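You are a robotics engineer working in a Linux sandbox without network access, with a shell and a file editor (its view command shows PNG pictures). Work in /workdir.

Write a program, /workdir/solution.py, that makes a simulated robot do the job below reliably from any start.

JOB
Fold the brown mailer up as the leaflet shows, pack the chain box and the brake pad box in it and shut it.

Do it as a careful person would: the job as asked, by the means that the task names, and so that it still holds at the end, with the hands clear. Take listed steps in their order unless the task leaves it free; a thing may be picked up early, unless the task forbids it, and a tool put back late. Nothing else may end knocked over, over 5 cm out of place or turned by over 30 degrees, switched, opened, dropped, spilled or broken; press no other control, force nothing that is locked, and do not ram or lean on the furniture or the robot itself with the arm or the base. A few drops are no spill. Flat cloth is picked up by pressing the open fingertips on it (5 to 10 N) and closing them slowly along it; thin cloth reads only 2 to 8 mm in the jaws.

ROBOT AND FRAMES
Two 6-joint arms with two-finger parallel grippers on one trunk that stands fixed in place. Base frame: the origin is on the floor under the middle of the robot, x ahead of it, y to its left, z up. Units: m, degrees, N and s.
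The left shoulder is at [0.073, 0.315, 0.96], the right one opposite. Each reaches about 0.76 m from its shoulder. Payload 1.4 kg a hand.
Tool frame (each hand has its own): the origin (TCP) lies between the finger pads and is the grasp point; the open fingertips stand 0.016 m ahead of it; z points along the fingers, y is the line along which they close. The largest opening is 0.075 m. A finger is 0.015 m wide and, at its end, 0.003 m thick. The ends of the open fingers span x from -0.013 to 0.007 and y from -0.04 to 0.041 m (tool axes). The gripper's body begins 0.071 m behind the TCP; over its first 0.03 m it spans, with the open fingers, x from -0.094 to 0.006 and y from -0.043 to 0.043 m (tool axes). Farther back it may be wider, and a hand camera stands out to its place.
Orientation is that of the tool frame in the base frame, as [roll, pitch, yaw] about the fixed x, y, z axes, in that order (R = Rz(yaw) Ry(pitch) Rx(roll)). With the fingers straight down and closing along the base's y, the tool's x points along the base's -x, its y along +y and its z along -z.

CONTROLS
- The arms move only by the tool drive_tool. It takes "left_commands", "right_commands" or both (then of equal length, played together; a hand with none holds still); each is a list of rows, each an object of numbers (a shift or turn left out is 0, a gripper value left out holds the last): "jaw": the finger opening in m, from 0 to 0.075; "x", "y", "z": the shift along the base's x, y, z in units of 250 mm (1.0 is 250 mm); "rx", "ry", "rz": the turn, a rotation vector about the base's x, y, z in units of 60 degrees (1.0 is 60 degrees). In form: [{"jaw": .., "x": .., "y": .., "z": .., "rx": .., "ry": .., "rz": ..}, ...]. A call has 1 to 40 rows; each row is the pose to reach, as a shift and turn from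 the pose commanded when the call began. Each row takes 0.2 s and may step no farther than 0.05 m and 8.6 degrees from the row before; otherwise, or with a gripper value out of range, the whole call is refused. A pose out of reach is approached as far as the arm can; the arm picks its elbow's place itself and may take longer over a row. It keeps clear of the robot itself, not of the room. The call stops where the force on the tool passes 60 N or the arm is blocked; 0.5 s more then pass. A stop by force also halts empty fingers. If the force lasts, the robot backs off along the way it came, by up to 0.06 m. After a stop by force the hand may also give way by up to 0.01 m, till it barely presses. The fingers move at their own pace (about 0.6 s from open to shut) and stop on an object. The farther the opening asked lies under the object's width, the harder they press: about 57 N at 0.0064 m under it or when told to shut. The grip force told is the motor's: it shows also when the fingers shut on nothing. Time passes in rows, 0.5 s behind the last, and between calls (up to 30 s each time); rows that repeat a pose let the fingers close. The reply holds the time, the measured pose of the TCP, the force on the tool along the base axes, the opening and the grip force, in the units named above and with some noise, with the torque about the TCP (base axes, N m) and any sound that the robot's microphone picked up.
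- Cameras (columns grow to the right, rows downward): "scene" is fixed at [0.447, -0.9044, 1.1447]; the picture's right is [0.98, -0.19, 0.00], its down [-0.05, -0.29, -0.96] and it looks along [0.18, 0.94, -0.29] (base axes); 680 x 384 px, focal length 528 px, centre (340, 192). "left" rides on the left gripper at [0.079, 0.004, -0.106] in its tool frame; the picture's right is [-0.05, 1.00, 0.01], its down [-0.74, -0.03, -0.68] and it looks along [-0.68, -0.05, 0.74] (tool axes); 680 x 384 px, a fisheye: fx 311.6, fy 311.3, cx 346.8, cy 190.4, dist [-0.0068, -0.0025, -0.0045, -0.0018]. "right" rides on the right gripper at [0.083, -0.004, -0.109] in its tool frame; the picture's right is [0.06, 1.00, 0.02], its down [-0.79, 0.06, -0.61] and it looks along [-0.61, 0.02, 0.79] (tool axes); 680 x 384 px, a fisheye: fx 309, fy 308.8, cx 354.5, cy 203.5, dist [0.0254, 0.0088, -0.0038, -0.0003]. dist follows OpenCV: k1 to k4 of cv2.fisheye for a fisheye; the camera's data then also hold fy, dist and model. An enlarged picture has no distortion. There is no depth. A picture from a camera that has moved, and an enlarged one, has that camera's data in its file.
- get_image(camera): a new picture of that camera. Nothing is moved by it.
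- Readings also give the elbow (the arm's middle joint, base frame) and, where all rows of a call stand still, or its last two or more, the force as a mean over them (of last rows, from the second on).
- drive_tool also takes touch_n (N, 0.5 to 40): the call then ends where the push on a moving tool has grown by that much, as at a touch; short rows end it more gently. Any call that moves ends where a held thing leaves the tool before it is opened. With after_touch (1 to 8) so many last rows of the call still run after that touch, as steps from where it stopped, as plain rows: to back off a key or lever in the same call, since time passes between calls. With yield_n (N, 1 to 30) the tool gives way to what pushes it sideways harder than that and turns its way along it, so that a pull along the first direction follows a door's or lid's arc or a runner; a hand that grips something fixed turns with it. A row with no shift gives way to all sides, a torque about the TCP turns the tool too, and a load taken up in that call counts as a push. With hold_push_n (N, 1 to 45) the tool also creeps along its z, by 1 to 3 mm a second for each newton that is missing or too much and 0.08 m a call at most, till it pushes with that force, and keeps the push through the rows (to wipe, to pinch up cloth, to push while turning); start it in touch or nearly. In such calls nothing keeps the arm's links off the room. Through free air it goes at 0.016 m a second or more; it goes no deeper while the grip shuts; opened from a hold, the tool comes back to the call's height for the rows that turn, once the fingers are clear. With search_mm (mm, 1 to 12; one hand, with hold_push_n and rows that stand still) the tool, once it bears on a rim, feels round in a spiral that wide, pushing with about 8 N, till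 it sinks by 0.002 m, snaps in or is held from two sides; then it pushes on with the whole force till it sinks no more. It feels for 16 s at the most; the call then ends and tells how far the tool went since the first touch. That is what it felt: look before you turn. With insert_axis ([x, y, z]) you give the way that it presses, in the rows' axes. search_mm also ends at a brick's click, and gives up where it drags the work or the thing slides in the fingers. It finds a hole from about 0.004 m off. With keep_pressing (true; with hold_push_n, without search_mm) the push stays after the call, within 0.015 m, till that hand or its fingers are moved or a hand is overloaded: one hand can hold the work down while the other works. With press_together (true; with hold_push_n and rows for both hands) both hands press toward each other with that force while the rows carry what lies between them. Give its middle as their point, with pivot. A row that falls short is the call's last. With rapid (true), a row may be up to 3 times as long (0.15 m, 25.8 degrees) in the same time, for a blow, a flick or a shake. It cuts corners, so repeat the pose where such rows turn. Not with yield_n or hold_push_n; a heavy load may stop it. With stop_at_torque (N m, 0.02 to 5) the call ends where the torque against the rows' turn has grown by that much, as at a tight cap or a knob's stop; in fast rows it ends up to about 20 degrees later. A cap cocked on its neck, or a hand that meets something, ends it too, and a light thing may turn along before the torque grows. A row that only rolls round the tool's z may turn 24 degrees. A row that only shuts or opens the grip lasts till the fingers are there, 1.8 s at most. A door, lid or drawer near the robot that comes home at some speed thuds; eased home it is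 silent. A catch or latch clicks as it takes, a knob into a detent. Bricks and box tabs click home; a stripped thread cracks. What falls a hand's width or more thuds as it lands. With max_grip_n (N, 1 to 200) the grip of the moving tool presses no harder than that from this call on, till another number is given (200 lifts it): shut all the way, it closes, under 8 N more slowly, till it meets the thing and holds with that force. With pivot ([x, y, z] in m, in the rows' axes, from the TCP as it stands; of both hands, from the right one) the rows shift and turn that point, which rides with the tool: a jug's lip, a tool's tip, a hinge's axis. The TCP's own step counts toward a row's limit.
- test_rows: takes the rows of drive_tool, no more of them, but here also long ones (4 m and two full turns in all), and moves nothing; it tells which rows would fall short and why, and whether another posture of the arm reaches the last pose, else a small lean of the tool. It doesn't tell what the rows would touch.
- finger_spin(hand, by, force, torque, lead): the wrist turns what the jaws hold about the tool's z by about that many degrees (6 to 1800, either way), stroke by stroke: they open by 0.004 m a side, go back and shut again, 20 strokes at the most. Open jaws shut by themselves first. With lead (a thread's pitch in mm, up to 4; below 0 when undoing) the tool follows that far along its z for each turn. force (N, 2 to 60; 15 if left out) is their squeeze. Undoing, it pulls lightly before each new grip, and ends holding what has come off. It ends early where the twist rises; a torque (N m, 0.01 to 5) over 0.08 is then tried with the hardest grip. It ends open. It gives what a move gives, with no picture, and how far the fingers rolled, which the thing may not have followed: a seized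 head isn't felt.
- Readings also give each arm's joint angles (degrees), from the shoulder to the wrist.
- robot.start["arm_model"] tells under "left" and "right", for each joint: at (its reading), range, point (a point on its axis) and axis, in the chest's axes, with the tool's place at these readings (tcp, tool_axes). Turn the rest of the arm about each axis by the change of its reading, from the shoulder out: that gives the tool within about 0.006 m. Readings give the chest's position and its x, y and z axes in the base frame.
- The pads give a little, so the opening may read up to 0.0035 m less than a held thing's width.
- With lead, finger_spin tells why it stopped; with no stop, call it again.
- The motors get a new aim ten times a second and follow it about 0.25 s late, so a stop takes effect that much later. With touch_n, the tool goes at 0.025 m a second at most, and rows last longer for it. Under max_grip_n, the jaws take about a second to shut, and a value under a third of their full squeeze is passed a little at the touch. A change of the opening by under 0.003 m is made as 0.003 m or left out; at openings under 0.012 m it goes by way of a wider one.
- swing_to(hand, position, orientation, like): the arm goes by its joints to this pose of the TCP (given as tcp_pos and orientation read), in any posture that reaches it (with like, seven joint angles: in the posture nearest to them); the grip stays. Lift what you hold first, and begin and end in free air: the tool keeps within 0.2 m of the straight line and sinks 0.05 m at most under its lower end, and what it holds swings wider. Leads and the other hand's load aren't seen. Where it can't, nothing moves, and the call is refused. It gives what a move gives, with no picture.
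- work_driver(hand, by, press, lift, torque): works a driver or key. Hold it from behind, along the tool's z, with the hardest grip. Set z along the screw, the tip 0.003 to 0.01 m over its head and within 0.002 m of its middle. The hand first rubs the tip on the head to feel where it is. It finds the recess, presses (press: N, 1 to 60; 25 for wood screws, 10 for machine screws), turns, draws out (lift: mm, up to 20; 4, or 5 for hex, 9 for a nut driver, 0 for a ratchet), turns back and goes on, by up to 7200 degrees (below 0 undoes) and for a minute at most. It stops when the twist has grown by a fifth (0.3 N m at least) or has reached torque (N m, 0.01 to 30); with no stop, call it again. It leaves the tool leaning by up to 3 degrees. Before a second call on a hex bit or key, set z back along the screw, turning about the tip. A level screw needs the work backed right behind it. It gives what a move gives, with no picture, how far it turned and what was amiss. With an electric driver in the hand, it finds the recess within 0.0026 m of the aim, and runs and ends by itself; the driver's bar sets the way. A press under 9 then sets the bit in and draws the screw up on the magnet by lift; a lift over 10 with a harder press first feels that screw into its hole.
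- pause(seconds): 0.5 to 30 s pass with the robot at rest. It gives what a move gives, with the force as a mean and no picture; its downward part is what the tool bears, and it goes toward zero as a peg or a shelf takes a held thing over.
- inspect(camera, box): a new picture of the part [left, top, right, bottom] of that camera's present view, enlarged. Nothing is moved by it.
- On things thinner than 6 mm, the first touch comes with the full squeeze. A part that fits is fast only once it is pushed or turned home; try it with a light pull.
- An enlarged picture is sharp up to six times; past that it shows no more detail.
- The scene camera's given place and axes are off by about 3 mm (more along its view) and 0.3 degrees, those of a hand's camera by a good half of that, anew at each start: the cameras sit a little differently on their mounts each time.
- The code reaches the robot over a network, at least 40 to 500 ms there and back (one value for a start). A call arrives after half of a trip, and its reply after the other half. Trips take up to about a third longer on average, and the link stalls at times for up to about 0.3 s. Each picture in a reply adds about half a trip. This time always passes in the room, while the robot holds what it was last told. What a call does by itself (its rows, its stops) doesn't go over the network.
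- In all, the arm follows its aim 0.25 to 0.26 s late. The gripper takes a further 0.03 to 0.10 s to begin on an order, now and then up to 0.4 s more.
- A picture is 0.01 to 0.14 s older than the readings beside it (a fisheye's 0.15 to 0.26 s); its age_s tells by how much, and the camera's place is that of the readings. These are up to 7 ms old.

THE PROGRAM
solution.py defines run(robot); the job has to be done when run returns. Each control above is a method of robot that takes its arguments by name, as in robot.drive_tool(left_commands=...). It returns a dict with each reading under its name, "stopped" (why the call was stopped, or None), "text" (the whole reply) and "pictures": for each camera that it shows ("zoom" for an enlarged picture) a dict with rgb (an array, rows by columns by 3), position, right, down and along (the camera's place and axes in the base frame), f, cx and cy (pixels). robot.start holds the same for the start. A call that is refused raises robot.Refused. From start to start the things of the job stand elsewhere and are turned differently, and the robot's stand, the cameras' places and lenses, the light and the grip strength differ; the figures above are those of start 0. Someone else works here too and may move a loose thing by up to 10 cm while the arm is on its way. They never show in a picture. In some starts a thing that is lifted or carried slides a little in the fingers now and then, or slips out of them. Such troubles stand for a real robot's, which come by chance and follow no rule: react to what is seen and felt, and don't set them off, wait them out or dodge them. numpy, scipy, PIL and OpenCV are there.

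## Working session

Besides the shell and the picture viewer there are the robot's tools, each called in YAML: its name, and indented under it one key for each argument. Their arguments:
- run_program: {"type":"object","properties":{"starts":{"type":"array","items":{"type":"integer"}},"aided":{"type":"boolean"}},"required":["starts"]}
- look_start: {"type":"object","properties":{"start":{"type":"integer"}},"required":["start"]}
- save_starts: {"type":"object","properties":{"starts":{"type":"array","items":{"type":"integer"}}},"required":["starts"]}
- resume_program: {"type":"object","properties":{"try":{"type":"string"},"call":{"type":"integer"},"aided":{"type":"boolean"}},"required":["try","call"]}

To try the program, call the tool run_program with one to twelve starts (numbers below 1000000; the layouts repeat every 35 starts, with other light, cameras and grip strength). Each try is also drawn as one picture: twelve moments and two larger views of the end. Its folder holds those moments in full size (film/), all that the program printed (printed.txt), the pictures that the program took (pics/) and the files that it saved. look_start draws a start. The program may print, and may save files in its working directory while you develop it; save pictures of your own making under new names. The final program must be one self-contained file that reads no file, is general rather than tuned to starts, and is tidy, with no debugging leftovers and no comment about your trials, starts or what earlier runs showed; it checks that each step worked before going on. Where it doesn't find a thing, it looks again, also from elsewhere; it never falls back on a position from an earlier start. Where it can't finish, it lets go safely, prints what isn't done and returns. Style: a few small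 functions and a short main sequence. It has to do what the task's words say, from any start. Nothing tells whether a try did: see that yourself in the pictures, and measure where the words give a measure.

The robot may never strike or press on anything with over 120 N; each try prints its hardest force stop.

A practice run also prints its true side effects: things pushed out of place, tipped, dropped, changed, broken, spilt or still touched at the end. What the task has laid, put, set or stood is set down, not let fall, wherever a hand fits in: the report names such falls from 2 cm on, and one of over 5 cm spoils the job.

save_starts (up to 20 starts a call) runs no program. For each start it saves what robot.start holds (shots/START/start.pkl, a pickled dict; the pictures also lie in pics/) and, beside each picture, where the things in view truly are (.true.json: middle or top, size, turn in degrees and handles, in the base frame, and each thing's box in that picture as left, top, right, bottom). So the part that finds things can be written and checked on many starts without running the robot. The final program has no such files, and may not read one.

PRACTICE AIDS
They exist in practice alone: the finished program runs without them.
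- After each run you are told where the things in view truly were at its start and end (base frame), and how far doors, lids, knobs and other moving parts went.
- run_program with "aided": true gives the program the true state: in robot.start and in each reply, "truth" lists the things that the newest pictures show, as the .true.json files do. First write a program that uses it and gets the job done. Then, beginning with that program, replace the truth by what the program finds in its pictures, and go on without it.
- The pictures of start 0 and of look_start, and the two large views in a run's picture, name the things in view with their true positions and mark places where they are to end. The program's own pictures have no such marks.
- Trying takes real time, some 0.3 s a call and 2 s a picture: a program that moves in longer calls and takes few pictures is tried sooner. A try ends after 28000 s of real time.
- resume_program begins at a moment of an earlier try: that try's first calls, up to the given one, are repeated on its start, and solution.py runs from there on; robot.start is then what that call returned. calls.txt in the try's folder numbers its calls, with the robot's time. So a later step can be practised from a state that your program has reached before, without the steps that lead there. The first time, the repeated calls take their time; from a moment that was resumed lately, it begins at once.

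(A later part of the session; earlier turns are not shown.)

```bash
cd /workdir && ls && wc -l src/*.py && cat src/a_geometry.py src/b_mailer.py src/c_arm.py
```

```text
ck
dev
old
pics
runs
shots
solution.py
src
start0
   86 src/a_geometry.py
  100 src/b_mailer.py
  135 src/c_arm.py
  129 src/d_motion.py
  259 src/e_vision.py
   68 src/f_survey.py
  108 src/g_around.py
  146 src/h_boxes.py
   96 src/i_walls.py
  134 src/j_sides.py
   94 src/k_lid.py
   58 src/l_main.py
 1413 total
"""Fold the mailer as the leaflet shows, pack the chain box and the brake pad box, and shut it.

Lengths are in mm and angles in degrees. The world frame lies under the base frame, z = 0 on the mat.
The mailer's frame lies under the middle of its floor, x to its right side and y toward its lid.
A hand's pose is that of the point between its fingertips.
"""
import re
from contextlib import suppress
from functools import cached_property

import cv2
import numpy as np
from numpy.linalg import inv, norm
from scipy.spatial.transform import Rotation

X, Y, Z = np.eye(3)
LEFT, RIGHT = -1, 1


class Trouble(Exception):
    """A step did not work."""


# ---------------------------------------------------------------- geometry

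def rot(axis, angle=1.0):
    return cv2.Rodrigues(np.radians(angle) * np.asarray(axis, float))[0]


def pose(turn=np.eye(3), place=(0, 0, 0)):
    result = np.eye(4)
    result[:3, :3], result[:3, 3] = turn, place
    return result


def shift(x=0, y=0, z=0):
    return pose(place=(x, y, z))


def from_axes(axes, metres):
    return pose(Rotation.from_matrix(np.transpose(axes)).as_matrix(), 1000 * np.array(metres))


def about(point, axis, angle=1.0):
    turn = rot(axis, angle)
    return pose(turn, point - turn @ point)


def lying(x, y, yaw):
    return pose(rot(Z, yaw), (x, y, 0))


def twist(six):
    return pose(rot(six[3:]), six[:3])


def untwist(frame):
    return np.r_[frame[:3, 3], Rotation.from_matrix(frame[:3, :3]).as_rotvec(degrees=True)]


def carry(frame, points):
    return np.asarray(points, float) @ frame[:3, :3].T + frame[:3, 3]


def heading(angle):
    return rot(Z, angle)[:, 0]


def bearing(vector):
    return np.degrees(np.arctan2(vector[1], vector[0]))


def wrap(angle, period=360):
    return (angle + period / 2) % period - period / 2


def hand_at(point, camera, lean=0, toward=0):
    """Fingers down with the camera on the given bearing, then leaning toward another bearing."""
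    return pose(rot(heading(toward + 90), lean) @ rot(Z, camera) @ np.diag([1.0, -1, -1]), point)


def jacobian(function, values, step=0.01):
    here = function(values)
    return here, np.array([function(values + d) - here for d in step * np.eye(len(values))]).T / step


# ---------------------------------------------------------------- the mailer's cut

CARD = 3.0
FLOOR, FRONT, BACK, LID, FLAP = 'floor', 'front wall', 'back wall', 'lid', 'tuck flap'
FRONT_EAR, BACK_EAR, OUTER, RIM, INNER, WING = (
    {LEFT: 'left ' + name, RIGHT: 'right ' + name}
    for name in ('front ear', 'back ear', 'outer wall', 'wall top', 'inner wall', 'wing'))


def cut_panels():
    """Each panel of the flat blank: its parent, a point on its crease, the way out from that, its outline."""
    def mirrored(half, flip):
        return np.vstack([half, np.multiply(half[::-1], flip)])

    ear = np.array([(90, 56.8), (135.4, 56.8), (139.4, 60.5), (139.4, 98.5), (114.8, 112.7), (90, 114.4)])
    wing = np.array([(82.3, 119.2), (91.2, 120.4), (99.9, 124.1), (108.8, 130.1), (117.8, 138.8),
                     (126.7, 149.7), (135.4, 162.9), (135.4, 194.7), (82.3, 214.1)])
    flap = [(77.3, 221.2), (77.3, 255.6), (75.5, 263.8), (71.1, 270.8), (64.1, 275.2), (55.9, 277)]
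    panels = {FLOOR: (None, -54, -Y, mirrored([(93.3, -54), (93.3, 54)], (-1, 1))),
              FRONT: (FLOOR, 54, -Y, mirrored([(90, -117), (90, -54)], (-1, 1))),
              BACK: (FLOOR, 54, Y, mirrored([(90, 54), (90, 117)], (-1, 1))),
              LID: (BACK, 117, Y, mirrored([(82.3, 117), (82.3, 221.2)], (-1, 1))),
              FLAP: (LID, 221.2, Y, mirrored(flap, (-1, 1)))}
    for s in (LEFT, RIGHT):
        panels[FRONT_EAR[s]] = FRONT, 90, s * X, ear * (s, -1)
        panels[BACK_EAR[s]] = BACK, 90, s * X, ear * (s, 1)
        panels[WING[s]] = LID, 82.3, s * X, wing * (s, 1)
        panels[OUTER[s]] = FLOOR, 93.3, s * X, mirrored([(s * 93.3, 55.3), (s * 156.3, 55.3)], (1, -1))
        panels[RIM[s]] = OUTER[s], 156.3, s * X, mirrored([(s * 156.3, 51.3), (s * 163.2, 51.3)], (1, -1))
        panels[INNER[s]] = RIM[s], 163.2, s * X, mirrored([(s * 163.2, 51.3), (s * 223.4, 47.8)], (1, -1))
    return {name: (parent, reach * out + CARD / 2 * Z, out, outline)
            for name, (parent, reach, out, outline) in panels.items()}


PANELS = cut_panels()


def sides_of(outline):
    """The start, the run and the outward normal of each side of a convex outline."""
    run = np.roll(outline, -1, 0) - outline
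    normal = run[:, ::-1] * (1, -1) / norm(run, axis=1)[:, None]
    return outline, run, normal * np.sign(((outline - outline.mean(0)) * normal).sum(1))[:, None]


def outside(outline, points):
    """How far points lie outside a convex outline."""
    start, _, normal = sides_of(outline)
    return (points[..., :2] @ normal.T - (start * normal).sum(1)).max(-1)


def cut_edges(name):
    """Points along a panel's plain cut edges, with their outward normals."""
    rows = np.array([(*(start + run * part), 0, *normal, 0)
                     for start, run, normal in zip(*sides_of(PANELS[name][3]))
                     for part in np.arange(2, norm(run) - 1, 4) / norm(run)])
    points, normals = rows[:, :3], rows[:, 3:]
    x, y = abs(points[:, :2]).T
    plain = ~((x > 223) & (y > 16) & (y < 41)) & ~((x < 13) & (points[:, 1] < -116))
    for panel in PANELS.values():
        plain &= outside(panel[3], points + 0.5 * normals) > 0
    return points[plain], normals[plain]


EDGES = {name: cut_edges(name) for name in PANELS}


class Mailer:
    """Where the mailer is thought to lie (x, y, yaw), the mat under it and how far each crease is folded."""

    def __init__(self, place, mat=None, angles=None):
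        self.place, self.mat = np.array(place, float), mat
        self.angles, self.hoped = dict(angles or dict.fromkeys(PANELS, 0.0)), {}

    @property
    def frame(self):
        return lying(*self.place)

    def locked(self, name):
        return self.angles[name] == 90

    def folds(self, changes={}):
        """For each panel, the motion from the flat blank to its folded place, in the mailer's frame."""
        angles, folds = {**self.angles, **changes}, {None: np.eye(4)}
        for name, (parent, crease, out, _) in PANELS.items():
            folds[name] = folds[parent] @ about(crease, (out[1], -out[0], 0), angles[name])
        return folds

    def seams(self):
        folds = self.folds()
        return np.vstack([carry(folds[name], points) for name, points in SEAMS.items()])

    def spot(self, name, flat_point, changes={}):
        return carry(self.folds(changes)[name], flat_point)

    def hand(self, side, point, camera, lean=0, toward=0):
        """A hand's pose in the world from one given for the mailer's right side."""
        camera, toward = 90 + side * (camera - 90), 90 + side * (toward - 90)
        return self.frame @ hand_at(np.multiply(point, (side, 1, 1)), camera, lean, toward)


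# ---------------------------------------------------------------- the arms

JOINTS = [0, 1, 3, 4, 5, 6]
TIPS = shift(1.5, 0, 16)
LINK_WEIGHTS = np.array([14.4, 9.6, 4.6, 3.9, 6.9])
PUSH_STEP = 2.5
GIVE = np.array([0.27, 0.22, 0.3, 5, 5, 6])  # of each joint, per N m
# An arm's errors: joint offsets, sag of four joints per N m, camera tilt, place over the mat, shoulder tilt.
USUAL_ERRORS = np.r_[np.zeros(6), 0.04, 0.13, 0.45, 0.9, 0, 0, 0, 0, 0, -740, 0, -0.7]
ERROR_SPREAD = np.r_[0.4, 0.6, 0.6, 3, 2, 2, 0.04, 0.06, 0.15, 0.2, [0.15] * 3, 15, 3, 20, 0.3, 0.4]


class Arm:
    """One arm's kinematics, with the errors between its readings and its true pose."""

    def __init__(self, start, side):
        self.side, self.name = side, 'left' if side == LEFT else 'right'
        model = {key: np.array(value) for key, value in start['arm_model'][self.name].items()}
        chest = from_axes(start['chest axes'], start['chest position'])
        self.zero, self.range = model['at'][JOINTS], model['range'][JOINTS]
        self.points = carry(chest, 1000 * model['point'][JOINTS])
        axes = model['axis'][JOINTS] @ chest[:3, :3].T
        self.axes = axes / norm(axes, axis=1)[:, None]
        self.tips = chest @ from_axes(model['tool_axes'], model['tcp']) @ TIPS
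        self.errors, self.mat_tint, self.pickup = USUAL_ERRORS, None, None
        self.read(start)
        self.aim, self.order, self.jaw = self.joints, self.reading, self.opening
        self.push = self.load = np.zeros(3)
        lens = start['pictures'][self.name]
        self.mount = inv(self.reading) @ from_axes([lens['right'], lens['down'], lens['along']], lens['position'])

    def read(self, reply):
        self.joints = np.array(reply[self.name + '_joint angles'])[JOINTS]
        turn = Rotation.from_euler('xyz', reply[self.name + '_orientation'], degrees=True).as_matrix()
        self.reading = from_axes(turn.T, reply[self.name + '_tcp_pos']) @ TIPS
        self.opening = 1000 * reply[self.name + '_grip_width']
        self.force = np.array(reply[self.name + '_wrist_force'])

    def chain(self, joints):
        """The hand's pose and each joint's point and axis, in the base frame of a faultless arm."""
        frame, points, axes = np.eye(4), np.zeros((6, 3)), np.zeros((6, 3))
        for j, angle in enumerate(joints - self.zero):
            points[j], axes[j] = carry(frame, self.points[j]), frame[:3, :3] @ self.axes[j]
            frame = frame @ about(self.points[j], self.axes[j], angle)
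        return frame @ self.tips, points, axes

    def slack(self, joints, errors):
        """How far the joints truly stand from their readings."""
        hand, points, axes = self.chain(joints)
        centres = np.vstack([(points[1:4] + points[2:5]) / 2, points[5] - 40 * hand[:3, 2],
                             carry(hand, (-42, 0, -106))])
        levers = np.array([LINK_WEIGHTS[j:] @ (centres[j:] - points[j + 1]) for j in range(4)]) / 1000
        torques = axes[1:5, 1] * levers[:, 0] - axes[1:5, 0] * levers[:, 1]
        return errors[:6] + np.r_[0, errors[6:10] * torques, 0]

    def stand(self, errors):
        return shift(*errors[13:16]) @ about(self.points[1], (*errors[16:], 0))

    def true_pose(self, joints, errors=None):
        errors = self.errors if errors is None else errors
        return self.stand(errors) @ self.chain(joints + self.slack(joints, errors))[0]

    def correction(self, joints, errors=None):
        """What takes a pose that is read at these joints to the true one."""
        return self.true_pose(joints, errors) @ inv(self.chain(joints)[0])

    @property
    def goal(self):
        return self.true_pose(self.aim)

    @property
    def hand(self):
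        return self.correction(self.joints) @ self.reading

    @property
    def lag(self):
        """How far the fingertips trail their goal; the arm bends under its push by more than the readings tell."""
        return (self.goal - self.hand)[:3, 3] + 0.8 * self.load

    def step_to(self, aim):
        """Take the next aim, with the soft joints wound up for the push that the fingertips are to give."""
        hand, points, axes = self.chain(aim)
        self.load = self.load + (self.push - self.load) / max(1, norm(self.push - self.load) / PUSH_STEP)
        torques = np.cross(axes, hand[:3, 3] - points) @ self.load / 1000
        step = untwist(inv(self.order) @ self.chain(aim + GIVE * torques)[0])
        self.aim, self.order = aim, self.order @ twist(step / max(1, norm(step[:3]) / 46, norm(step[3:]) / 8.5))

    def rows(self, aims):
        """The rows of one call that lead through these aims."""
        begin, rows = self.order @ inv(TIPS), []
        for aim in aims:
            self.step_to(aim)
            tcp = self.order @ inv(TIPS)
            values = *(tcp - begin)[:3, 3] / 250, *untwist(tcp @ inv(begin))[3:] / 60, min(self.jaw, 75) / 1000
            rows.append(dict(zip(('x', 'y', 'z', 'rx', 'ry', 'rz', 'jaw'), map(float, values))))
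        return rows

    def handiest(self, poses):
        """The first of these poses that leaves the arm room in its joints, else the one that leaves most."""
        def room(target):
            joints, margin = self.solve(target)
            return min(margin - 10, joints[2] - 70, 0)

        return max(poses, key=room)

    def solve(self, target, seed=None):
        """The joint readings that bring the hand to a pose, and their margin to the joints' limits."""
        target = inv(self.stand(self.errors)) @ target
        if seed is None:
            swing = bearing(carry(target, (-45, 0, -190)) - self.points[0])
            seed = (self.side * swing, 40, 70, 50, 90, self.side * wrap(swing - bearing(-target[:3, 0])))
        joints = np.array(seed, float)
        for _ in range(40):
            hand, points, axes = self.chain(joints)
            turn = cv2.Rodrigues(target[:3, :3] @ hand[:3, :3].T)[0].ravel()
            miss = np.r_[target[:3, 3] - hand[:3, 3], 200 * turn]
            if norm(miss) < 0.05:
                break
            slope = np.hstack([np.cross(axes, hand[:3, 3] - points), 200 * axes])
            step = np.degrees(np.linalg.solve(slope @ slope.T + 10 * np.eye(6), slope @ miss))
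            joints += step * min(1, 25 / abs(step).max())
        joints = wrap(joints - self.slack(joints - self.errors[:6], self.errors))
        margin = min((joints - self.range[:, 0]).min(), (self.range[:, 1] - joints).min())
        return joints, margin if norm(miss) < 1 else -90 - norm(miss)

    def within_limits(self, joints):
        """Where the wrist is at its stop, the hand's lean gives way and the fingertips keep their place."""
        place = self.chain(joints)[0][:3, 3]
        joints = joints.clip(*(self.range + (2, -2)).T)
        for _ in range(3):
            hand, points, axes = self.chain(joints)
            joints[:3] += np.degrees(np.linalg.solve(np.cross(axes, hand[:3, 3] - points)[:3].T, place - hand[:3, 3]))
        return joints
```

```bash
cd /workdir && cat src/d_motion.py src/f_survey.py
```

```text
class Rig:
    """Moves the hands, in true poses of the world frame, and takes pictures."""

    def __init__(self, robot):
        self.robot = robot
        self.arms = {side: Arm(robot.start, side) for side in (LEFT, RIGHT)}
        self.unsure, self.came_in, self.clicks = set(self.arms), {}, 0

    def call(self, control, **arguments):
        reply = getattr(self.robot, control)(**arguments)
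        for arm in self.arms.values():
            arm.read(reply)
        self.clicks += sum(line.count('click') for line in re.findall(r'heard.*', reply['text']))
        return reply

    def wait(self, seconds):
        self.call('pause', seconds=seconds)

    def play(self, tracks, **options):
        """Run rows of joint angles, for one arm or both."""
        count = min(40, max(map(len, tracks.values())))
        arms, before = [self.arms[side] for side in tracks], {side: arm.reading for side, arm in self.arms.items()}
        rows = {arm.name + '_commands': arm.rows([*track, *[track[-1]] * count][:count]) for arm, track in zip(arms, tracks.values())}
        reply = self.call('drive_tool', **rows, **options)
        stopped, short = reply['stopped'], re.findall(r'short by ([\d.]+) m and ([\d.]+)', reply['text'])
        if stopped or short:
            self.unsure |= set(self.arms)
        if stopped:  # a stop makes each arm's order the pose that it had under its load
            for side, arm in self.arms.items():
                arm.order = arm.reading if side in tracks else before[side]
        if stopped and 'left the tool' in stopped:
            count = int(re.search(r'\d+|$', stopped)[0] or count) - 1
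            tracks = {side: [*tracks.get(side, []), *[tracks.get(side, [arm.aim])[-1]] * 8] for side, arm in self.arms.items()}
        elif stopped or any(1000 * float(metres) + float(degrees) > 12 for metres, degrees in short):
            for arm in self.arms.values() if stopped else arms:
                arm.aim, arm.order, arm.push, arm.load = arm.joints, arm.order if stopped else arm.reading, 0 * Z, 0 * Z
            raise Trouble('a move fell short (%s)' % (stopped or 'out of reach'))
        if count < max(map(len, tracks.values())):
            self.play({side: track[min(count, len(track) - 1):] for side, track in tracks.items()}, **options)

    def joints_for(self, side, target, seed=None):
        arm = self.arms[side]
        joints, margin = arm.solve(target, seed)
        if margin < -15:
            raise Trouble('a place is out of reach for the %s hand' % arm.name)
        return joints if margin > 2 else arm.within_limits(joints)

    def trace(self, paths, pace=10, **options):
        """Take hands along straight lines through poses, by so many mm a row; two hands keep in step."""
        tracks = {side: [self.arms[side].aim] for side in paths}
        last = [self.arms[side].goal for side in paths]
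        for poses in zip(*paths.values()):
            steps = [np.r_[(b - a)[:3, 3], untwist(b @ inv(a))[3:]] for a, b in zip(last, poses)]
            count = 1 + int(max(max(norm(step[:3]) / pace, norm(step[3:]) / 7) for step in steps))
            for side, start, step in zip(paths, last, steps):
                for part in np.arange(1, count + 1) / count:
                    target = pose(rot(step[3:], part) @ start[:3, :3], start[:3, 3] + part * step[:3])
                    tracks[side].append(self.joints_for(side, target, tracks[side][-1]))
            last = poses
        self.play({side: track[1:] for side, track in tracks.items()}, **options)

    def labour(self, side, path, most=10):
        """Trace against a load: at each pose the push is set anew by how far the soft wrist trails."""
        arm = self.arms[side]
        for target in path:
            self.trace({side: [target]}, 6)
            push = arm.push + 0.2 * arm.lag
            arm.push = push / max(1, norm(push) / most)

    def ease(self, side, path, pace=10):
        """Trace while the push dies away."""
        self.arms[side].push = 0 * Z
        self.trace({side: path}, pace)

    def glide(self, targets):
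        """Take hands through free air to poses, joint by joint."""
        tracks = {}
        for side, target in targets.items():
            arm, end = self.arms[side], self.joints_for(side, target)
            poses = [arm.chain(joints)[0] for joints in np.linspace(arm.aim, end, 9)]
            steps = [untwist(inv(a) @ b) for a, b in zip(poses, poses[1:])]
            count = 1 + int(8 * max(max(norm(step[:3]) / 40, norm(step[3:]) / 8) for step in steps))
            tracks[side] = np.linspace(arm.aim, end, count + 1)[1:]
        self.play(tracks)
        for side in self.unsure & set(targets):
            self.restate(self.arms[side])

    def rise(self, *sides, height=90):
        """Stop pushing and take the hands straight up."""
        if any(self.arms[side].push.any() for side in sides):
            self.press(dict.fromkeys(sides, 0 * Z))
        goals = {side: self.arms[side].goal for side in sides}
        self.trace({side: [shift(z=max(0, height - goal[2, 3])) @ goal] for side, goal in goals.items()}, 20)

    def reach(self, targets, jaw, height=120):
        """Go up, over and gently down to poses."""
        self.rise(*targets, height=height)
        for side in targets:
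            self.arms[side].jaw = jaw
        self.glide({side: shift(z=height - target[2, 3]) @ target for side, target in targets.items()})
        self.trace({side: [shift(z=6) @ target, shift(z=3) @ target, target] for side, target in targets.items()}, 20)

    def restate(self, arm):
        """Rows are relative: give the pose once outright, so that the robot's order is known."""
        tcp = arm.order @ inv(TIPS)
        angles = Rotation.from_matrix(tcp[:3, :3]).as_euler('xyz', degrees=True)
        self.call('swing_to', hand=arm.name, position=list(tcp[:3, 3] / 1000), orientation=list(angles))
        self.unsure.discard(arm.side)

    def park(self, *sides):
        self.glide({side: hand_at((290, -430 * side, 200), 180 + 30 * side) for side in sides})

    def grip(self, side, jaw, force=200):
        self.arms[side].jaw = jaw
        self.play({side: [self.arms[side].aim] * 2}, max_grip_n=force)

    def press(self, pushes):
        """Push with these forces from where the hands stand, and through the moves that follow."""
        for side, push in pushes.items():
            self.arms[side].push = push
        count = 1 + int(max(norm(arm.push - arm.load) for arm in self.arms.values()) / PUSH_STEP)
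        self.play({side: [self.arms[side].aim] * count for side in pushes})

    def look(self, side):
        arm = self.arms[side]
        self.wait(0.5)
        return View(self.robot.get_image(camera=arm.name)['pictures'][arm.name], arm)


def viewpoint(arm, attitude, target, distance):
    """The hand's pose, turned as given, from which its camera sees the target beyond the fingertips."""
    return shift(*(target - carry(attitude @ arm.mount, (0, -min(0.22 * distance, 0.55 * (distance - 150)), distance)))) @ attitude


def look_at(rig, side, target, distance, lean, camera=None):
    """A view of a point from the given bearing or else from the shoulder's, with at least so much lean."""
    arm = rig.arms[side]
    camera = bearing(arm.points[0] - target) if camera is None else camera
    arm.jaw = 75
    rig.glide({side: arm.handiest(viewpoint(arm, hand_at(target, camera, lean + more, camera), target, distance)
                                  for more in range(0, 40, 3))})
    return rig.look(side)


def survey_poses(arm, mailer, count=9):
    """Poses from which the blank is in view, as different from each other as the arm allows."""
    random, found = np.random.default_rng(0), []
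    middle = carry(mailer.frame, (0, 50, 0))
    home = bearing(arm.points[0] - middle)
    for _ in range(400):
        roll, lean, tilt, distance = random.uniform((-100, -10, -45, 260), (100, 55, 45, 400))
        attitude = pose(rot(heading(home), tilt)) @ hand_at((0, 0, 0), home + roll, lean, home)
        target = viewpoint(arm, attitude, middle, distance)
        parts = carry(target, [(0, 0, 0), (100, 0, -130), (-45, 0, -190)])
        if parts[:, 2].min() > 110 and parts[:, 0].min() > 230 and parts[:, 0].max() < mailer.place[0] + 180:
            joints, margin = arm.solve(target)
            if margin > 6 and joints[2] > 75 and (arm.side * parts[:, 1]).max() < 190:
                found.append((joints * (3, 2, 1, 1.5, 1.5, 0.7), target))
    chosen = found[:1]
    while 0 < len(chosen) < count:
        chosen.append(max(found, key=lambda new: min(norm(new[0] - old[0]) for old in chosen)))
    return [target for joints, target in sorted(chosen, key=lambda entry: entry[0][5])]


def spot_blank(rig, side, y):
    """Look for the flat blank near a given y, from one place after another."""
    for aside, turn in ((50, -10), (130, 20), (-30, -10), (50, 45)):
        target = np.array([440, y - side * aside, 0])
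        view = look_at(rig, side, target, 400, 0, bearing(rig.arms[side].points[0] - target) + turn * side)
        place = search_blank(view)
        sight = sight_blank(view, inv(lying(*place)) @ view.camera, 4)
        if sight:
            view.arm.mat_tint = view.mat_tint
            return place, (view, *sight)
    raise Trouble('the flat mailer is not to be seen')


def survey(rig):
    """Find the flat blank and, with it as the pattern, each arm's errors."""
    sights, place = [], np.zeros(3)
    for side, arm in rig.arms.items():
        rig.park(-side)
        guess, sight = spot_blank(rig, side, place[1])
        place = calibrate(rig.arms, place if sights else guess, sights + [sight])
        sights.append(sight)
        for number, target in enumerate(survey_poses(arm, Mailer(place))):
            rig.glide({side: target})
            view = rig.look(side)
            sight = sight_blank(view, inv(lying(*place)) @ view.camera, 6 if number < 3 else 2)
            if sight:
                sights.append((view, *sight))
                place = calibrate(rig.arms, place, sights)
        align_camera(arm, [view for view, *_ in sights if view.arm is arm])
    place = calibrate(rig.arms, place, sights)
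    return Mailer(place, find_mat([view for view, *_ in sights])), sights
```

```bash
cd /workdir && cat src/e_vision.py
```

```text
# ---------------------------------------------------------------- pictures

def sample(image, pixels):
    flat = pixels.reshape(-1, pixels.shape[-2], 2).astype(np.float32)
    return cv2.remap(image, flat, None, cv2.INTER_LINEAR).reshape(pixels.shape[:-1] + image.shape[2:])


def blurred(image, sigma):
    return cv2.GaussianBlur(image.astype(np.float32), (0, 0), sigma)


FINGER = np.array([(8, 34, 3), (8, 44, 3), (-8, 34, 3), (-50, 34, -50), (12, 50, -28), (14, 62, -55)])


class View:
    """A picture of a hand's camera, with the places that show the mat and that may show card."""

    def __init__(self, picture, arm):
        self.picture, self.arm, self.joints, self.reading = picture, arm, arm.joints, arm.reading
        self.camera = self.placed(arm.errors)
        self.rgb = blurred(picture['rgb'], 0.6)
        red, green, blue = cv2.split(blurred(picture['rgb'], 1.5) + 10)
        self.blueness = np.log(blue / green)
        plain = (green > 60) & (self.blueness < 0.05)
        self.mat_tint = arm.mat_tint or np.percentile(np.log(red / green)[plain], 4)
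        self.redness = np.log(red / green) - self.mat_tint
        self.mat = blurred(plain & (self.redness < 0.16), 1)
        self.card = blurred((red > 80) & (self.redness > 0.23), 1)

    def placed(self, errors):
        return self.arm.correction(self.joints, errors) @ self.reading @ pose(rot(errors[10:13])) @ self.arm.mount

    def pixels(self, points, camera=None):
        camera, picture = self.camera if camera is None else camera, self.picture
        rays = (points - camera[:3, 3]) @ camera[:3, :3]
        across = np.hypot(rays[..., 0], rays[..., 1]) + 1e-9
        angle = np.arctan2(across, rays[..., 2])
        radius = np.where(angle < 1.15, angle * np.polyval([*picture['dist'][::-1], 1], angle ** 2), 9)
        focal, centre = (picture['f'], picture['fy']), (picture['cx'] - 0.5, picture['cy'] - 0.5)
        return rays[..., :2] * (radius / across)[..., None] * focal + centre

    @cached_property
    def edges(self):
        """For three blurs, the strength and the doubled direction of the edges, those of the own fingers left out."""
        shades = np.log(blurred(self.picture['rgb'], 1) + 15)
        down, right = np.gradient(shades, axis=(0, 1))
        edges = np.dstack([(down ** 2 - right ** 2).sum(2), -2 * (down * right).sum(2)])
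        edges /= blurred((down ** 2 + right ** 2).sum(2), 3)[..., None] + 0.002
        for side in (LEFT, RIGHT):
            cv2.fillConvexPoly(edges, cv2.convexHull(np.int32(self.pixels(FINGER * (1, side, 1), self.arm.mount))), 0)
        return {blur: blurred(edges, blur) for blur in (1, 2, 4)}

    def across(self, points, normals, camera=None):
        """The pixels of points on level edges and the edges' outward normals in the picture."""
        pixels = self.pixels(points, camera)
        along = self.pixels(points + np.cross(Z, normals), camera) - pixels
        return pixels, along[:, ::-1] * (-1, 1) / (norm(along, axis=1)[:, None] + 1e-9)


def level_grid(cell, height):
    return np.stack(np.meshgrid(np.arange(0, 1000, cell), np.arange(-700, 700, cell), height, indexing='ij'), -1)[:, :, 0]


def patches(mask, grid):
    """The outlines of a mask's patches, as places on the grid."""
    contours = cv2.findContours(np.uint8(mask), cv2.RETR_EXTERNAL, cv2.CHAIN_APPROX_NONE)[0]
    return [np.float32(grid[contour[:, 0, 1], contour[:, 0, 0], :2]) for contour in contours if len(contour) > 50]


CELL = 4
GRID = level_grid(CELL, 0)
BLANK_EDGE, BLANK_NORMALS = (np.vstack(part) for part in zip(*EDGES.values()))


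def search_blank(view):
    """Roughly where the flat blank lies, by its outline against the mat."""
    pixels = view.pixels(GRID)
    mat, card = sample(view.mat, pixels), sample(view.card, pixels)
    best = (-np.inf, None)
    for yaw in range(0, 360, 5):
        shape = np.zeros((161, 161), np.float32)
        for *_, outline in PANELS.values():
            cv2.fillConvexPoly(shape, np.int32(80.5 + (outline @ rot(Z, yaw)[:2, :2].T)[:, ::-1] / CELL), 1)
        ring = cv2.dilate(shape, np.ones((17, 17))) - shape
        score = cv2.matchTemplate(card - 2 * mat, shape, cv2.TM_CCORR) + 3 * cv2.matchTemplate(mat, ring, cv2.TM_CCORR)
        _, top, _, (column, row) = cv2.minMaxLoc(score)
        best = max(best, (top, (*GRID[row + 80, column + 80, :2], wrap(yaw))))
    return np.array(best[1], float)


def peak(profiles):
    """The height and the fractional index of each row's highest value."""
    index = np.clip(profiles.argmax(1), 1, profiles.shape[1] - 2)
    before, top, after = (profiles[np.arange(len(index)), index + k] for k in (-1, 0, 1))
    return top, index + np.clip((before - after) / (2 * (before - 2 * top + after) - 1e-6), -1, 1)


def sight_blank(view, camera, doubt):
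    """The camera's pose in the flat blank's frame and its weight, from a guess off by up to doubt degrees."""
    edge, normals = BLANK_EDGE + CARD * Z, BLANK_NORMALS

    def contrast(trial):
        inner, outer = (view.pixels(edge[::3] + gap * normals[::3], trial) for gap in (-7, 7))
        return sample(view.card, inner) @ sample(view.mat, outer)

    turns = np.arange(-doubt, doubt + 0.1)
    camera = max((camera @ pose(rot((a, b, c))) for a in turns for b in turns for c in turns[::2]), key=contrast)
    near_mat, red = cv2.dilate(view.mat, np.ones((5, 5))), view.rgb[..., 0].copy()
    for reach in (16, 12, 8, 5, 3, 2, 2):
        pixels, out = view.across(edge, normals, camera)
        line = pixels[:, None] + np.arange(-reach - 1, reach + 1.1, 0.5)[:, None] * out[:, None]
        likely = sample(view.card, line - 3 * out[:, None]) * sample(near_mat, line + 3 * out[:, None]) > 0.3
        shades = sample(red, line)
        drop, index = peak((shades[:, :-2] - shades[:, 2:]) * likely[:, 1:-1])
        seen = (drop > 10) & (pixels > 3).all(1) & (pixels < np.subtract(red.shape[::-1], 4)).all(1)
        found = pixels + (index / 2 - reach - 0.4)[:, None] * out
        for _ in range(3):
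            miss, slope = jacobian(lambda move: ((view.pixels(edge[seen], camera @ twist(move)) - found[seen])
                                                 * out[seen]).sum(1), np.zeros(6))
            weighted = slope.T / (1 + (5 * miss / reach) ** 2)
            weight = weighted @ slope + 0.02 * np.eye(6)
            camera = camera @ twist(-np.linalg.solve(weight, weighted @ miss))
    if (abs(miss) < 1).sum() < max(100, 0.8 * seen.sum()):
        return None
    return camera, np.linalg.cholesky(inv(0.5 * inv(weight) + np.diag([0.1] * 3 + [0.004] * 3))).T


def align_camera(arm, views):
    """Correct the camera's place on the hand by where it shows the open fingertips."""
    tips, found = np.array([(4.2, -39.2, -1), (4.2, 39.2, -1)]), []
    mean, steps = np.mean([view.rgb[..., 1] for view in views], 0), np.arange(-10, 10, 0.125)
    for guess in views[0].pixels(tips, arm.mount):
        patch = guess + np.stack(np.meshgrid(steps, steps + 3), -1)
        shades = sample(mean, patch)
        found.append(patch[2 * shades < np.median(shades[:40]) + np.percentile(shades, 2)][:400].mean(0))
    miss, slope = jacobian(lambda move: (views[0].pixels(tips, arm.mount @ shift(*move)) - found).ravel(), np.zeros(3))
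    move = -np.linalg.lstsq(slope, miss, rcond=None)[0]
    if norm(move) < 9:
        arm.mount = arm.mount @ shift(*move)


def calibrate(arms, place, sights):
    """Fit both arms' errors and the blank's place to the cameras' poses as seen against the blank."""
    size = len(USUAL_ERRORS)
    usual, spread = np.r_[place, USUAL_ERRORS, USUAL_ERRORS], np.r_[[100] * 3, ERROR_SPREAD, ERROR_SPREAD]
    values = np.r_[place, arms[LEFT].errors, arms[RIGHT].errors]
    for _ in range(2):
        normal, pull = np.diag(spread ** -2.0), (usual - values) / spread ** 2
        for view, camera, weight in sights:
            own = np.r_[:3, 3 + size * (view.arm.side == RIGHT) + np.arange(size)]
            miss, slope = jacobian(lambda v: weight @ untwist(inv(lying(*v[:3]) @ camera) @ view.placed(v[3:])),
                                   values[own])
            normal[np.ix_(own, own)] += slope.T @ slope
            pull[own] -= slope.T @ miss
        values = values + np.linalg.solve(normal, pull)
    place, arms[LEFT].errors, arms[RIGHT].errors = np.split(values, [3, 3 + size])
    return place


def find_mat(views):
    """The mat's corners."""
    votes = sum(sample(view.mat - 0.7 * (view.rgb.max(2) > 60), view.pixels(GRID)) for view in views)
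    outline = max(patches(blurred(votes > 0.1, 3) > 0.5, GRID), key=cv2.contourArea)
    return cv2.boxPoints(cv2.minAreaRect(outline)).astype(float)


CHAIN, PADS = 'chain box', 'brake pad box'
BOX_SIZE = {CHAIN: (125, 52, 19), PADS: (73, 48, 17)}


def spot_box(view, name, floor=0):
    """Where a box lies (x, y, yaw): a patch of its size, with or without its sides, over a range of tints."""
    *size, height = BOX_SIZE[name]
    grid, eye = level_grid(2, floor + height), view.camera[:3, 3]
    tint = view.blueness + 0.4 if name == CHAIN else view.redness - 0.4
    tint = sample(tint * (view.rgb.max(2) > 30), view.pixels(grid))
    tint = cv2.morphologyEx(tint, cv2.MORPH_CLOSE, cv2.getStructuringElement(cv2.MORPH_ELLIPSE, (9, 9)))
    tint[(norm((grid - eye)[..., :2], axis=-1) > 420) | (grid[..., 0] < 180)] = 0
    found = []
    for level in np.arange(0.05, tint.max(), 0.02):
        for outline in patches(tint > level, grid):
            centre, span, yaw = cv2.minAreaRect(outline)
            fits = []
            for sides in (np.zeros(2), (eye[:2] - centre) * height / (eye[2] - floor)):
                top = span - abs(sides @ rot(Z, yaw)[:2, :2])
                fits.append((abs(np.sort(top)[::-1] - size).max(), *centre - sides / 2, yaw + 90 * (top[1] > top[0])))
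            if min(fits)[0] < 12 and cv2.contourArea(outline) > 0.78 * np.prod(span):
                found.append(min(fits))
    alike = max(([other for other in found if norm(np.subtract(other, one)[1:3]) < 15] for one in found),
                key=len, default=[])
    return np.array(min(alike)[1:]) if len(alike) >= (3 if floor else 5) else None


def seam(outline):
    """Pairs of points along an outline, in the middle of the card, and a third one inside it."""
    return np.array([[(*(start + part * run + step), CARD / 2) for step in (0, run / norm(run), -3 * normal)]
                     for start, run, normal in zip(*sides_of(outline)) for part in np.arange(2, norm(run), 5) / norm(run)])


SEAMS = {name: seam(outline) for name, (*_, outline) in PANELS.items()}


def in_sight(mailer, eye, points):
    """Which points, in the mailer's frame, are not hidden by any of its panels."""
    clear = np.ones(len(points), bool)
    for name, fold in list(mailer.folds().items())[1:]:
        near, far = carry(inv(mailer.frame @ fold), eye), carry(inv(fold), points)
        crossing = far + (near - far) * (far[:, 2] / (far[:, 2] - near[2]))[:, None]
        clear &= (far[:, 2] * np.sign(near[2]) > -CARD) | (outside(PANELS[name][3], crossing) > 0)
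    return clear


def agreement(view, guess, points, blur):
    """For trial sets of seam points near those of a guess: the length that edges bear out, and the length in view."""
    seams = guess.seams()
    here, ahead, inside = view.pixels(carry(guess.frame, seams)).transpose(1, 0, 2)
    turn = 2 * np.arctan2(*(ahead - here).T[::-1])
    seen = in_sight(guess, view.camera[:3, 3], seams[:, 0])
    pixels = view.pixels(points[:, seen])
    along = (sample(view.edges[blur], pixels) * np.c_[np.cos(turn), np.sin(turn)][seen]).sum(-1)
    cells = np.zeros((len(points), 120 * 70), np.float32)  # so that no edge counts twice
    np.put_along_axis(cells, np.int32(pixels / 6).clip(0, (119, 69)) @ (1, 120), along, 1)
    return np.array([cells.sum(1) - sample(view.mat, pixels + (inside - here)[seen]).sum(1) / 2, (cells != 0).sum(1)])


def fit_mailer(mailer, views, doubts, astray=(8, 8, 4)):
    """Fit the place and the doubtful creases to the pictures, by ever narrower random trials.

    Returns the fitted mailer and the share of its seams that the pictures bear out.
    """
    def trial(values):
        return Mailer(values[:3], mailer.mat, {**mailer.angles, **dict(zip(doubts, values[3:]))})

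    random = np.random.default_rng(0)
    values = usual = np.r_[mailer.place, [mailer.angles[name] for name in doubts]]
    spread = np.r_[astray, list(doubts.values())]
    scatter = np.diag(spread ** 2.0)
    for blur in (4, 4, 4, 4, 2, 2, 2, 2, 1, 1, 1, 1):
        points, slope = jacobian(lambda v: carry(lying(*v[:3]), trial(v).seams()[:, 0]).ravel(), values)
        moves = random.multivariate_normal(0 * values, scatter, 300)
        points = np.float32(points + moves @ slope.T).reshape(len(moves), -1, 3)
        scores, lengths = sum(agreement(view, trial(values), points, blur) for view in views)
        scores = scores - (((values + moves - usual) / spread) ** 2).sum(1)
        best = moves[np.argsort(scores)[-30:]]
        values, scatter = values + best.mean(0), 0.15 * scatter + 0.85 * best.T @ best / len(best)
    return trial(values), scores.mean() / (1 + lengths.mean())


def scan_crease(mailer, views, name):
    """A crease's angle, tried over its whole range: it stays as it is unless the pictures clearly show another."""
    def merit(angle):
        guess = Mailer(mailer.place, mailer.mat, {**mailer.angles, name: angle})
        points = carry(guess.frame, guess.seams()[None, :, 0])
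        return sum(agreement(view, guess, points, 2)[:, 0] @ (1, -0.1) for view in views)

    best = max(range(-11, 110, 4), key=merit)
    return best if merit(best) > merit(mailer.angles[name]) + 7 else mailer.angles[name]
```

```bash
cd /workdir && cat src/g_around.py src/h_boxes.py
```

```text
# ---------------------------------------------------------------- moving about the mailer

def finger(mailer, side, point, out, toward_robot, jaw=0):
    """A hand that closes along the mailer's x and leans outward, with its outer fingertip at the point."""
    return mailer.hand(side, point, -90, out) @ pose(rot(Y, -toward_robot), (0, side * jaw / 2, 0))


def tongs(mailer, side, point, out, toward_robot=0):
    """A hand that leans outward and closes across the mailer's x, turned about that toward the robot."""
    turn = about(np.multiply(point, (side, 1, 1)), X, toward_robot)
    return mailer.frame @ turn @ inv(mailer.frame) @ mailer.hand(side, point, 0, out)


def way_out(mailer, side, hand, height):
    """From a pose up, outward and to a place beside the mailer where a hand can turn freely."""
    x, y, z = carry(inv(mailer.frame), hand[:3, 3])
    z = max(z, height)
    stops = *[(x, y, z)] * 3, (side * max(side * x, 160), y, z), (185 * side, -15, 130)
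    return [pose(hand[:3, :3], point) for point in carry(mailer.frame, stops)]


def withdraw(rig, mailer, side):
    if rig.arms[side].load.any():
        rig.press({side: 0 * Z})
    if side in rig.came_in:
        if rig.arms[side].jaw + 1.5 < rig.arms[side].opening < 30:
            rig.grip(side, 30)
        rig.trace({side: way_out(mailer, side, rig.arms[side].goal, rig.came_in.pop(side))}, 25)


def approach(rig, mailer, side, target, jaw, height=90):
    withdraw(rig, mailer, side)
    *way, beside = way_out(mailer, side, target, height)
    rig.arms[side].jaw = jaw
    rig.glide({side: beside})
    rig.came_in[side] = height
    rig.trace({side: way[::-1] + [shift(z=up) @ target for up in (6, 3, 0)]}, 20)


def observe(rig, mailer, side, middle=(65, 25, 30)):
    """See where the mailer lies and how its creases stand: as they were, or as hoped for after working them."""
    views, states = [], [mailer.hoped, {}] if mailer.hoped else [{}]
    if LID in mailer.hoped:
        states += [{LID: 30}, {LID: 55}]
    doubts = {**{name: 3 for name, angle in mailer.angles.items() if angle % 90}, **dict.fromkeys(mailer.hoped, 10)}
    near = [0], (8, 8, 4)
    far = [25 * Z, -25 * Z, *(60 * heading(angle) for angle in range(0, 360, 60))], (30, 30, 12)
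    withdraw(rig, mailer, side)
    for camera, enough in ((100, 0.42), (135, 0.38), (170, 0.3)):
        views.append(look_at(rig, side, mailer.hand(side, middle, 0)[:3, 3], 330, 10, -camera * side))
        for moves, astray in (near, far):
            guesses = [Mailer(mailer.place + move, mailer.mat, {**mailer.angles, **state}) for move in moves for state in states]
            fitted, share = max((fit_mailer(guess, views, doubts, astray) for guess in guesses), key=lambda fit: fit[1])
            if share > enough + 0.25 * (FLAP in mailer.hoped):
                mailer.angles.update({name: fitted.angles[name] for name in mailer.hoped})
                for name in (FRONT_EAR[side], BACK_EAR[side], WING[side]):
                    if mailer.angles[BACK] > 70 and not mailer.locked(name):
                        mailer.angles[name] += scan_crease(fitted, views, name) - fitted.angles[name]
                mailer.place, mailer.hoped = fitted.place, {}
                return
    raise Trouble('the mailer does not look as it should')


def press_on(rig, mailer, side, spot, jaw, height=90):
    approach(rig, mailer, side, spot, jaw, height)
    rig.press({side: -28 * Z})
    if norm((rig.arms[side].hand - spot)[:3, 3]) > 45:
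        raise Trouble('the holding hand slipped off')


def hold_down(rig, mailer, side, where=None):
    """Press the mailer on the mat, and see with the other hand that it is still where it was.

    Open fingers press at a given place. Else the hand presses the floor, pinches its side wall once that stands,
    or presses on that wall's top once the lid is ready to come down.
    """
    for _ in range(4):
        if where:
            spot, jaw = mailer.hand(side, (*where, CARD), -where[1] / 3, 34 + where[0] / 25, -where[1] / 3), 70
        elif mailer.angles[FLAP] > 35:
            spot, jaw = finger(mailer, side, (94, 0, 63), 35, 15, 5), 5
        elif mailer.locked(INNER[side]):
            spot, jaw = finger(mailer, side, (89.5, -22, 48), 0, 38), None
        else:
            spot, jaw = mailer.hand(side, (44, 28, CARD), 0, 33, -46), 0
        if rig.arms[side].push.any() and norm(rig.arms[side].goal - spot) < 10:
            return
        if not where:
            withdraw(rig, mailer, -side)
        pinch_wall(rig, mailer, side, spot) if jaw is None else press_on(rig, mailer, side, spot, jaw)
        observe(rig, mailer, -side)
    raise Trouble('the mailer does not stay under the hand')


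def pinch_wall(rig, mailer, side, spot):
    approach(rig, mailer, side, spot, 40)
    rig.grip(side, 0, 25)
    if not 5 < rig.arms[side].opening < 16:
        raise Trouble('a side wall was missed')
    rig.press({side: -15 * Z})


def push_against(rig, mailer, side, outward, down=0):
    """Push along the mailer's x with one hand, while the holding hand pushes back."""
    push = outward * side * mailer.frame[:3, 0]
    rig.press({side: push - down * Z, -side: rig.arms[-side].push * Z - push / 2})


# ---------------------------------------------------------------- making room, packing

def mat_front(mailer, y):
    corners = mailer.mat[np.argsort(mailer.mat[:, 0])[:2]]
    return np.polyval(np.polyfit(corners[:, 1], corners[:, 0], 1), y)


def way_home(mailer):
    """The shift and turn that bring the mailer toward the place where both hands can work on it."""
    x, y, yaw = mailer.place
    return np.r_[max(412, mat_front(mailer, 0) + 15) - x, -y, np.clip(wrap(-90 - yaw), -55, 55)]


def find_box(rig, mailer, name):
    """Look for a box on one side of the mailer, then on the other."""
    for side in rig.arms:
        withdraw(rig, mailer, side)
    for side in (LEFT, RIGHT) if name == CHAIN else (RIGHT, LEFT):
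        for x, y in ((410, 310), (410, 430), (360, 210), (470, 210)):
            place = spot_box(look_at(rig, side, np.array([x, -side * y, 0]), 380, -5, -100 * side), name)
            if place is not None:
                return place
        rig.park(side)
    raise Trouble('the %s is not to be seen' % name)


def box_grasp(arm, place):
    home = bearing(arm.points[0][:2] - place[:2]) + 15 * arm.side
    camera = home + wrap(place[2] - home, 180)
    return hand_at((*place[:2], 4), camera, 25, camera)


def holds_box(arm, name):
    if abs(arm.opening - BOX_SIZE[name][1]) > 12:
        raise Trouble('the %s is not in the hand' % name)


def take_box(rig, name, place):
    """Close in on a box, looking again on the way, and pick it up; returns the side of the hand that has it."""
    side = LEFT if place[1] > 0 else RIGHT
    arm = rig.arms[side]
    rig.park(-side)
    for distance in (260, 185):
        place = spot_box(look_at(rig, side, np.r_[place[:2], 18], distance, 6, bearing(box_grasp(arm, place)[:3, 0])), name)
        if place is None:
            raise Trouble('the %s is no longer there' % name)
    arm.pickup = box_grasp(arm, place)
    rig.trace({side: [shift(z=up) @ arm.pickup for up in (26, 4, 0)]}, 20)
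    if arm.lag[2] < -6:
        raise Trouble('a finger came down on the %s' % name)
    rig.grip(side, 0, 7)
    rig.wait(1)
    rig.rise(side, height=22)
    holds_box(arm, name)
    return side


def clear_box(rig, mailer, name):
    """Stand a box well to the side, unless it lies there."""
    place = find_box(rig, mailer, name)
    if abs(place[1]) < 275 + BOX_SIZE[name][0] / 2:
        side = take_box(rig, name, place)
        y = -side * (300 + BOX_SIZE[name][0] / 2)
        spot = hand_at((max(340, mat_front(mailer, y) + 80), y, 4), -90 * side, 25, -90 * side)
        rig.reach({side: spot}, 0, 35)
        rig.grip(side, 75)
        rig.rise(side, height=120)
        place = find_box(rig, mailer, name)
    return abs(place[1]) >= 275 + BOX_SIZE[name][0] / 2


def slide_blank(rig, mailer, move):
    """Slide the flat blank with a fingertip in each of two opposite nooks of its outline.

    A half-leaning finger digs itself into the mat, so a hand stands either upright or very flat.
    """
    def nook(side, part, gap=4):
        return carry(lying(*mailer.place + part * move), side * np.r_[139.4 + gap, np.copysign(55.3 + gap, move[2]), 0])

    def at(side, part, gap=4):
        point, shoulder = nook(side, part, gap), rig.arms[side].points[0]
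        toward, distance = bearing(shoulder - point), norm((shoulder - point)[:2])
        first, last = (norm((shoulder - nook(side, end))[:2]) for end in (0, 1))
        if first < 400 or first < last < 445:
            return hand_at(point, -105 * side, np.interp(distance, (425, 540), (-3, 25)), toward)
        return hand_at(point, toward + 80 * side, np.interp(distance, (320, 420), (5, 54)), toward)

    rig.reach({side: at(side, 0, 10) for side in rig.arms}, 0, 60)
    rig.press(dict.fromkeys(rig.arms, -2 * Z))
    for part in np.linspace(0, 1, 3 + int(norm(move * (1, 1, 3)) / 10)):
        rig.trace({side: [at(side, part)] for side in rig.arms}, 6)
        if any(norm(arm.lag) > 22 or norm(arm.force) > 33 for arm in rig.arms.values()):
            break
    else:
        for _ in range(2):
            rig.press({side: arm.push + (0.3, 0.3, 0) * arm.lag for side, arm in rig.arms.items()})
    rig.rise(LEFT, RIGHT, height=120)
    mailer.place = mailer.place + part * move


def square_blank(rig, mailer):
    """Lay the blank square before the robot."""
    for slack in (1, 1, 1.2, 1.5, 2, 2):
        rig.park(LEFT)
        view = look_at(rig, RIGHT, carry(mailer.frame, (0, 50, 0)), 350, 5)
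        fits = [fit_mailer(Mailer(place, mailer.mat), [view], {}) for place in (mailer.place, search_blank(view))]
        mailer.place = max(fits, key=lambda fit: fit[1])[0].place
        rig.park(RIGHT)
        if (abs(way_home(mailer)) / slack < (10, 15, 4)).all():
            return True
        slide_blank(rig, mailer, way_home(mailer))
    return False


def square_tray(rig, mailer):
    """Slide a tray that has strayed back by its front wall."""
    side = LEFT if mailer.place[1] > 0 else RIGHT
    point = behind_wall(mailer, FRONT, mailer.angles[FRONT], 35, 45, -CARD / 2)
    withdraw(rig, mailer, -side)
    rig.park(-side)
    approach(rig, mailer, side, tongs(mailer, side, point, 25), 40)
    rig.grip(side, 0, 30)
    mailer.place = mailer.place + way_home(mailer)
    rig.trace({side: [tongs(mailer, side, point, 25)]}, 5)
    rig.grip(side, 40)
    observe(rig, mailer, side)


def pack_box(rig, mailer, name, floor):
    """Set a box down in the tray, at the given height, and see that it lies there."""
    side = take_box(rig, name, find_box(rig, mailer, name))
    arm = rig.arms[side]
    observe(rig, mailer, -side)
    rig.park(-side)
    rig.rise(side, height=110)
    approach(rig, mailer, side, tongs(mailer, side, (0, 10, floor + 12), 22, 16), 0, 100)
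    rig.grip(side, max(arm.opening, 50) + 12)
    rig.trace({side: [arm.goal @ shift(z=-50)]})
    observe(rig, mailer, side)
    for camera in (135, 110, 160):
        place = spot_box(look_at(rig, side, carry(mailer.frame, (0, 0, floor)), 380, -6, -camera * side), name, floor)
        if place is not None and norm((place - mailer.place)[:2]) < 50:
            return True
    return False
```

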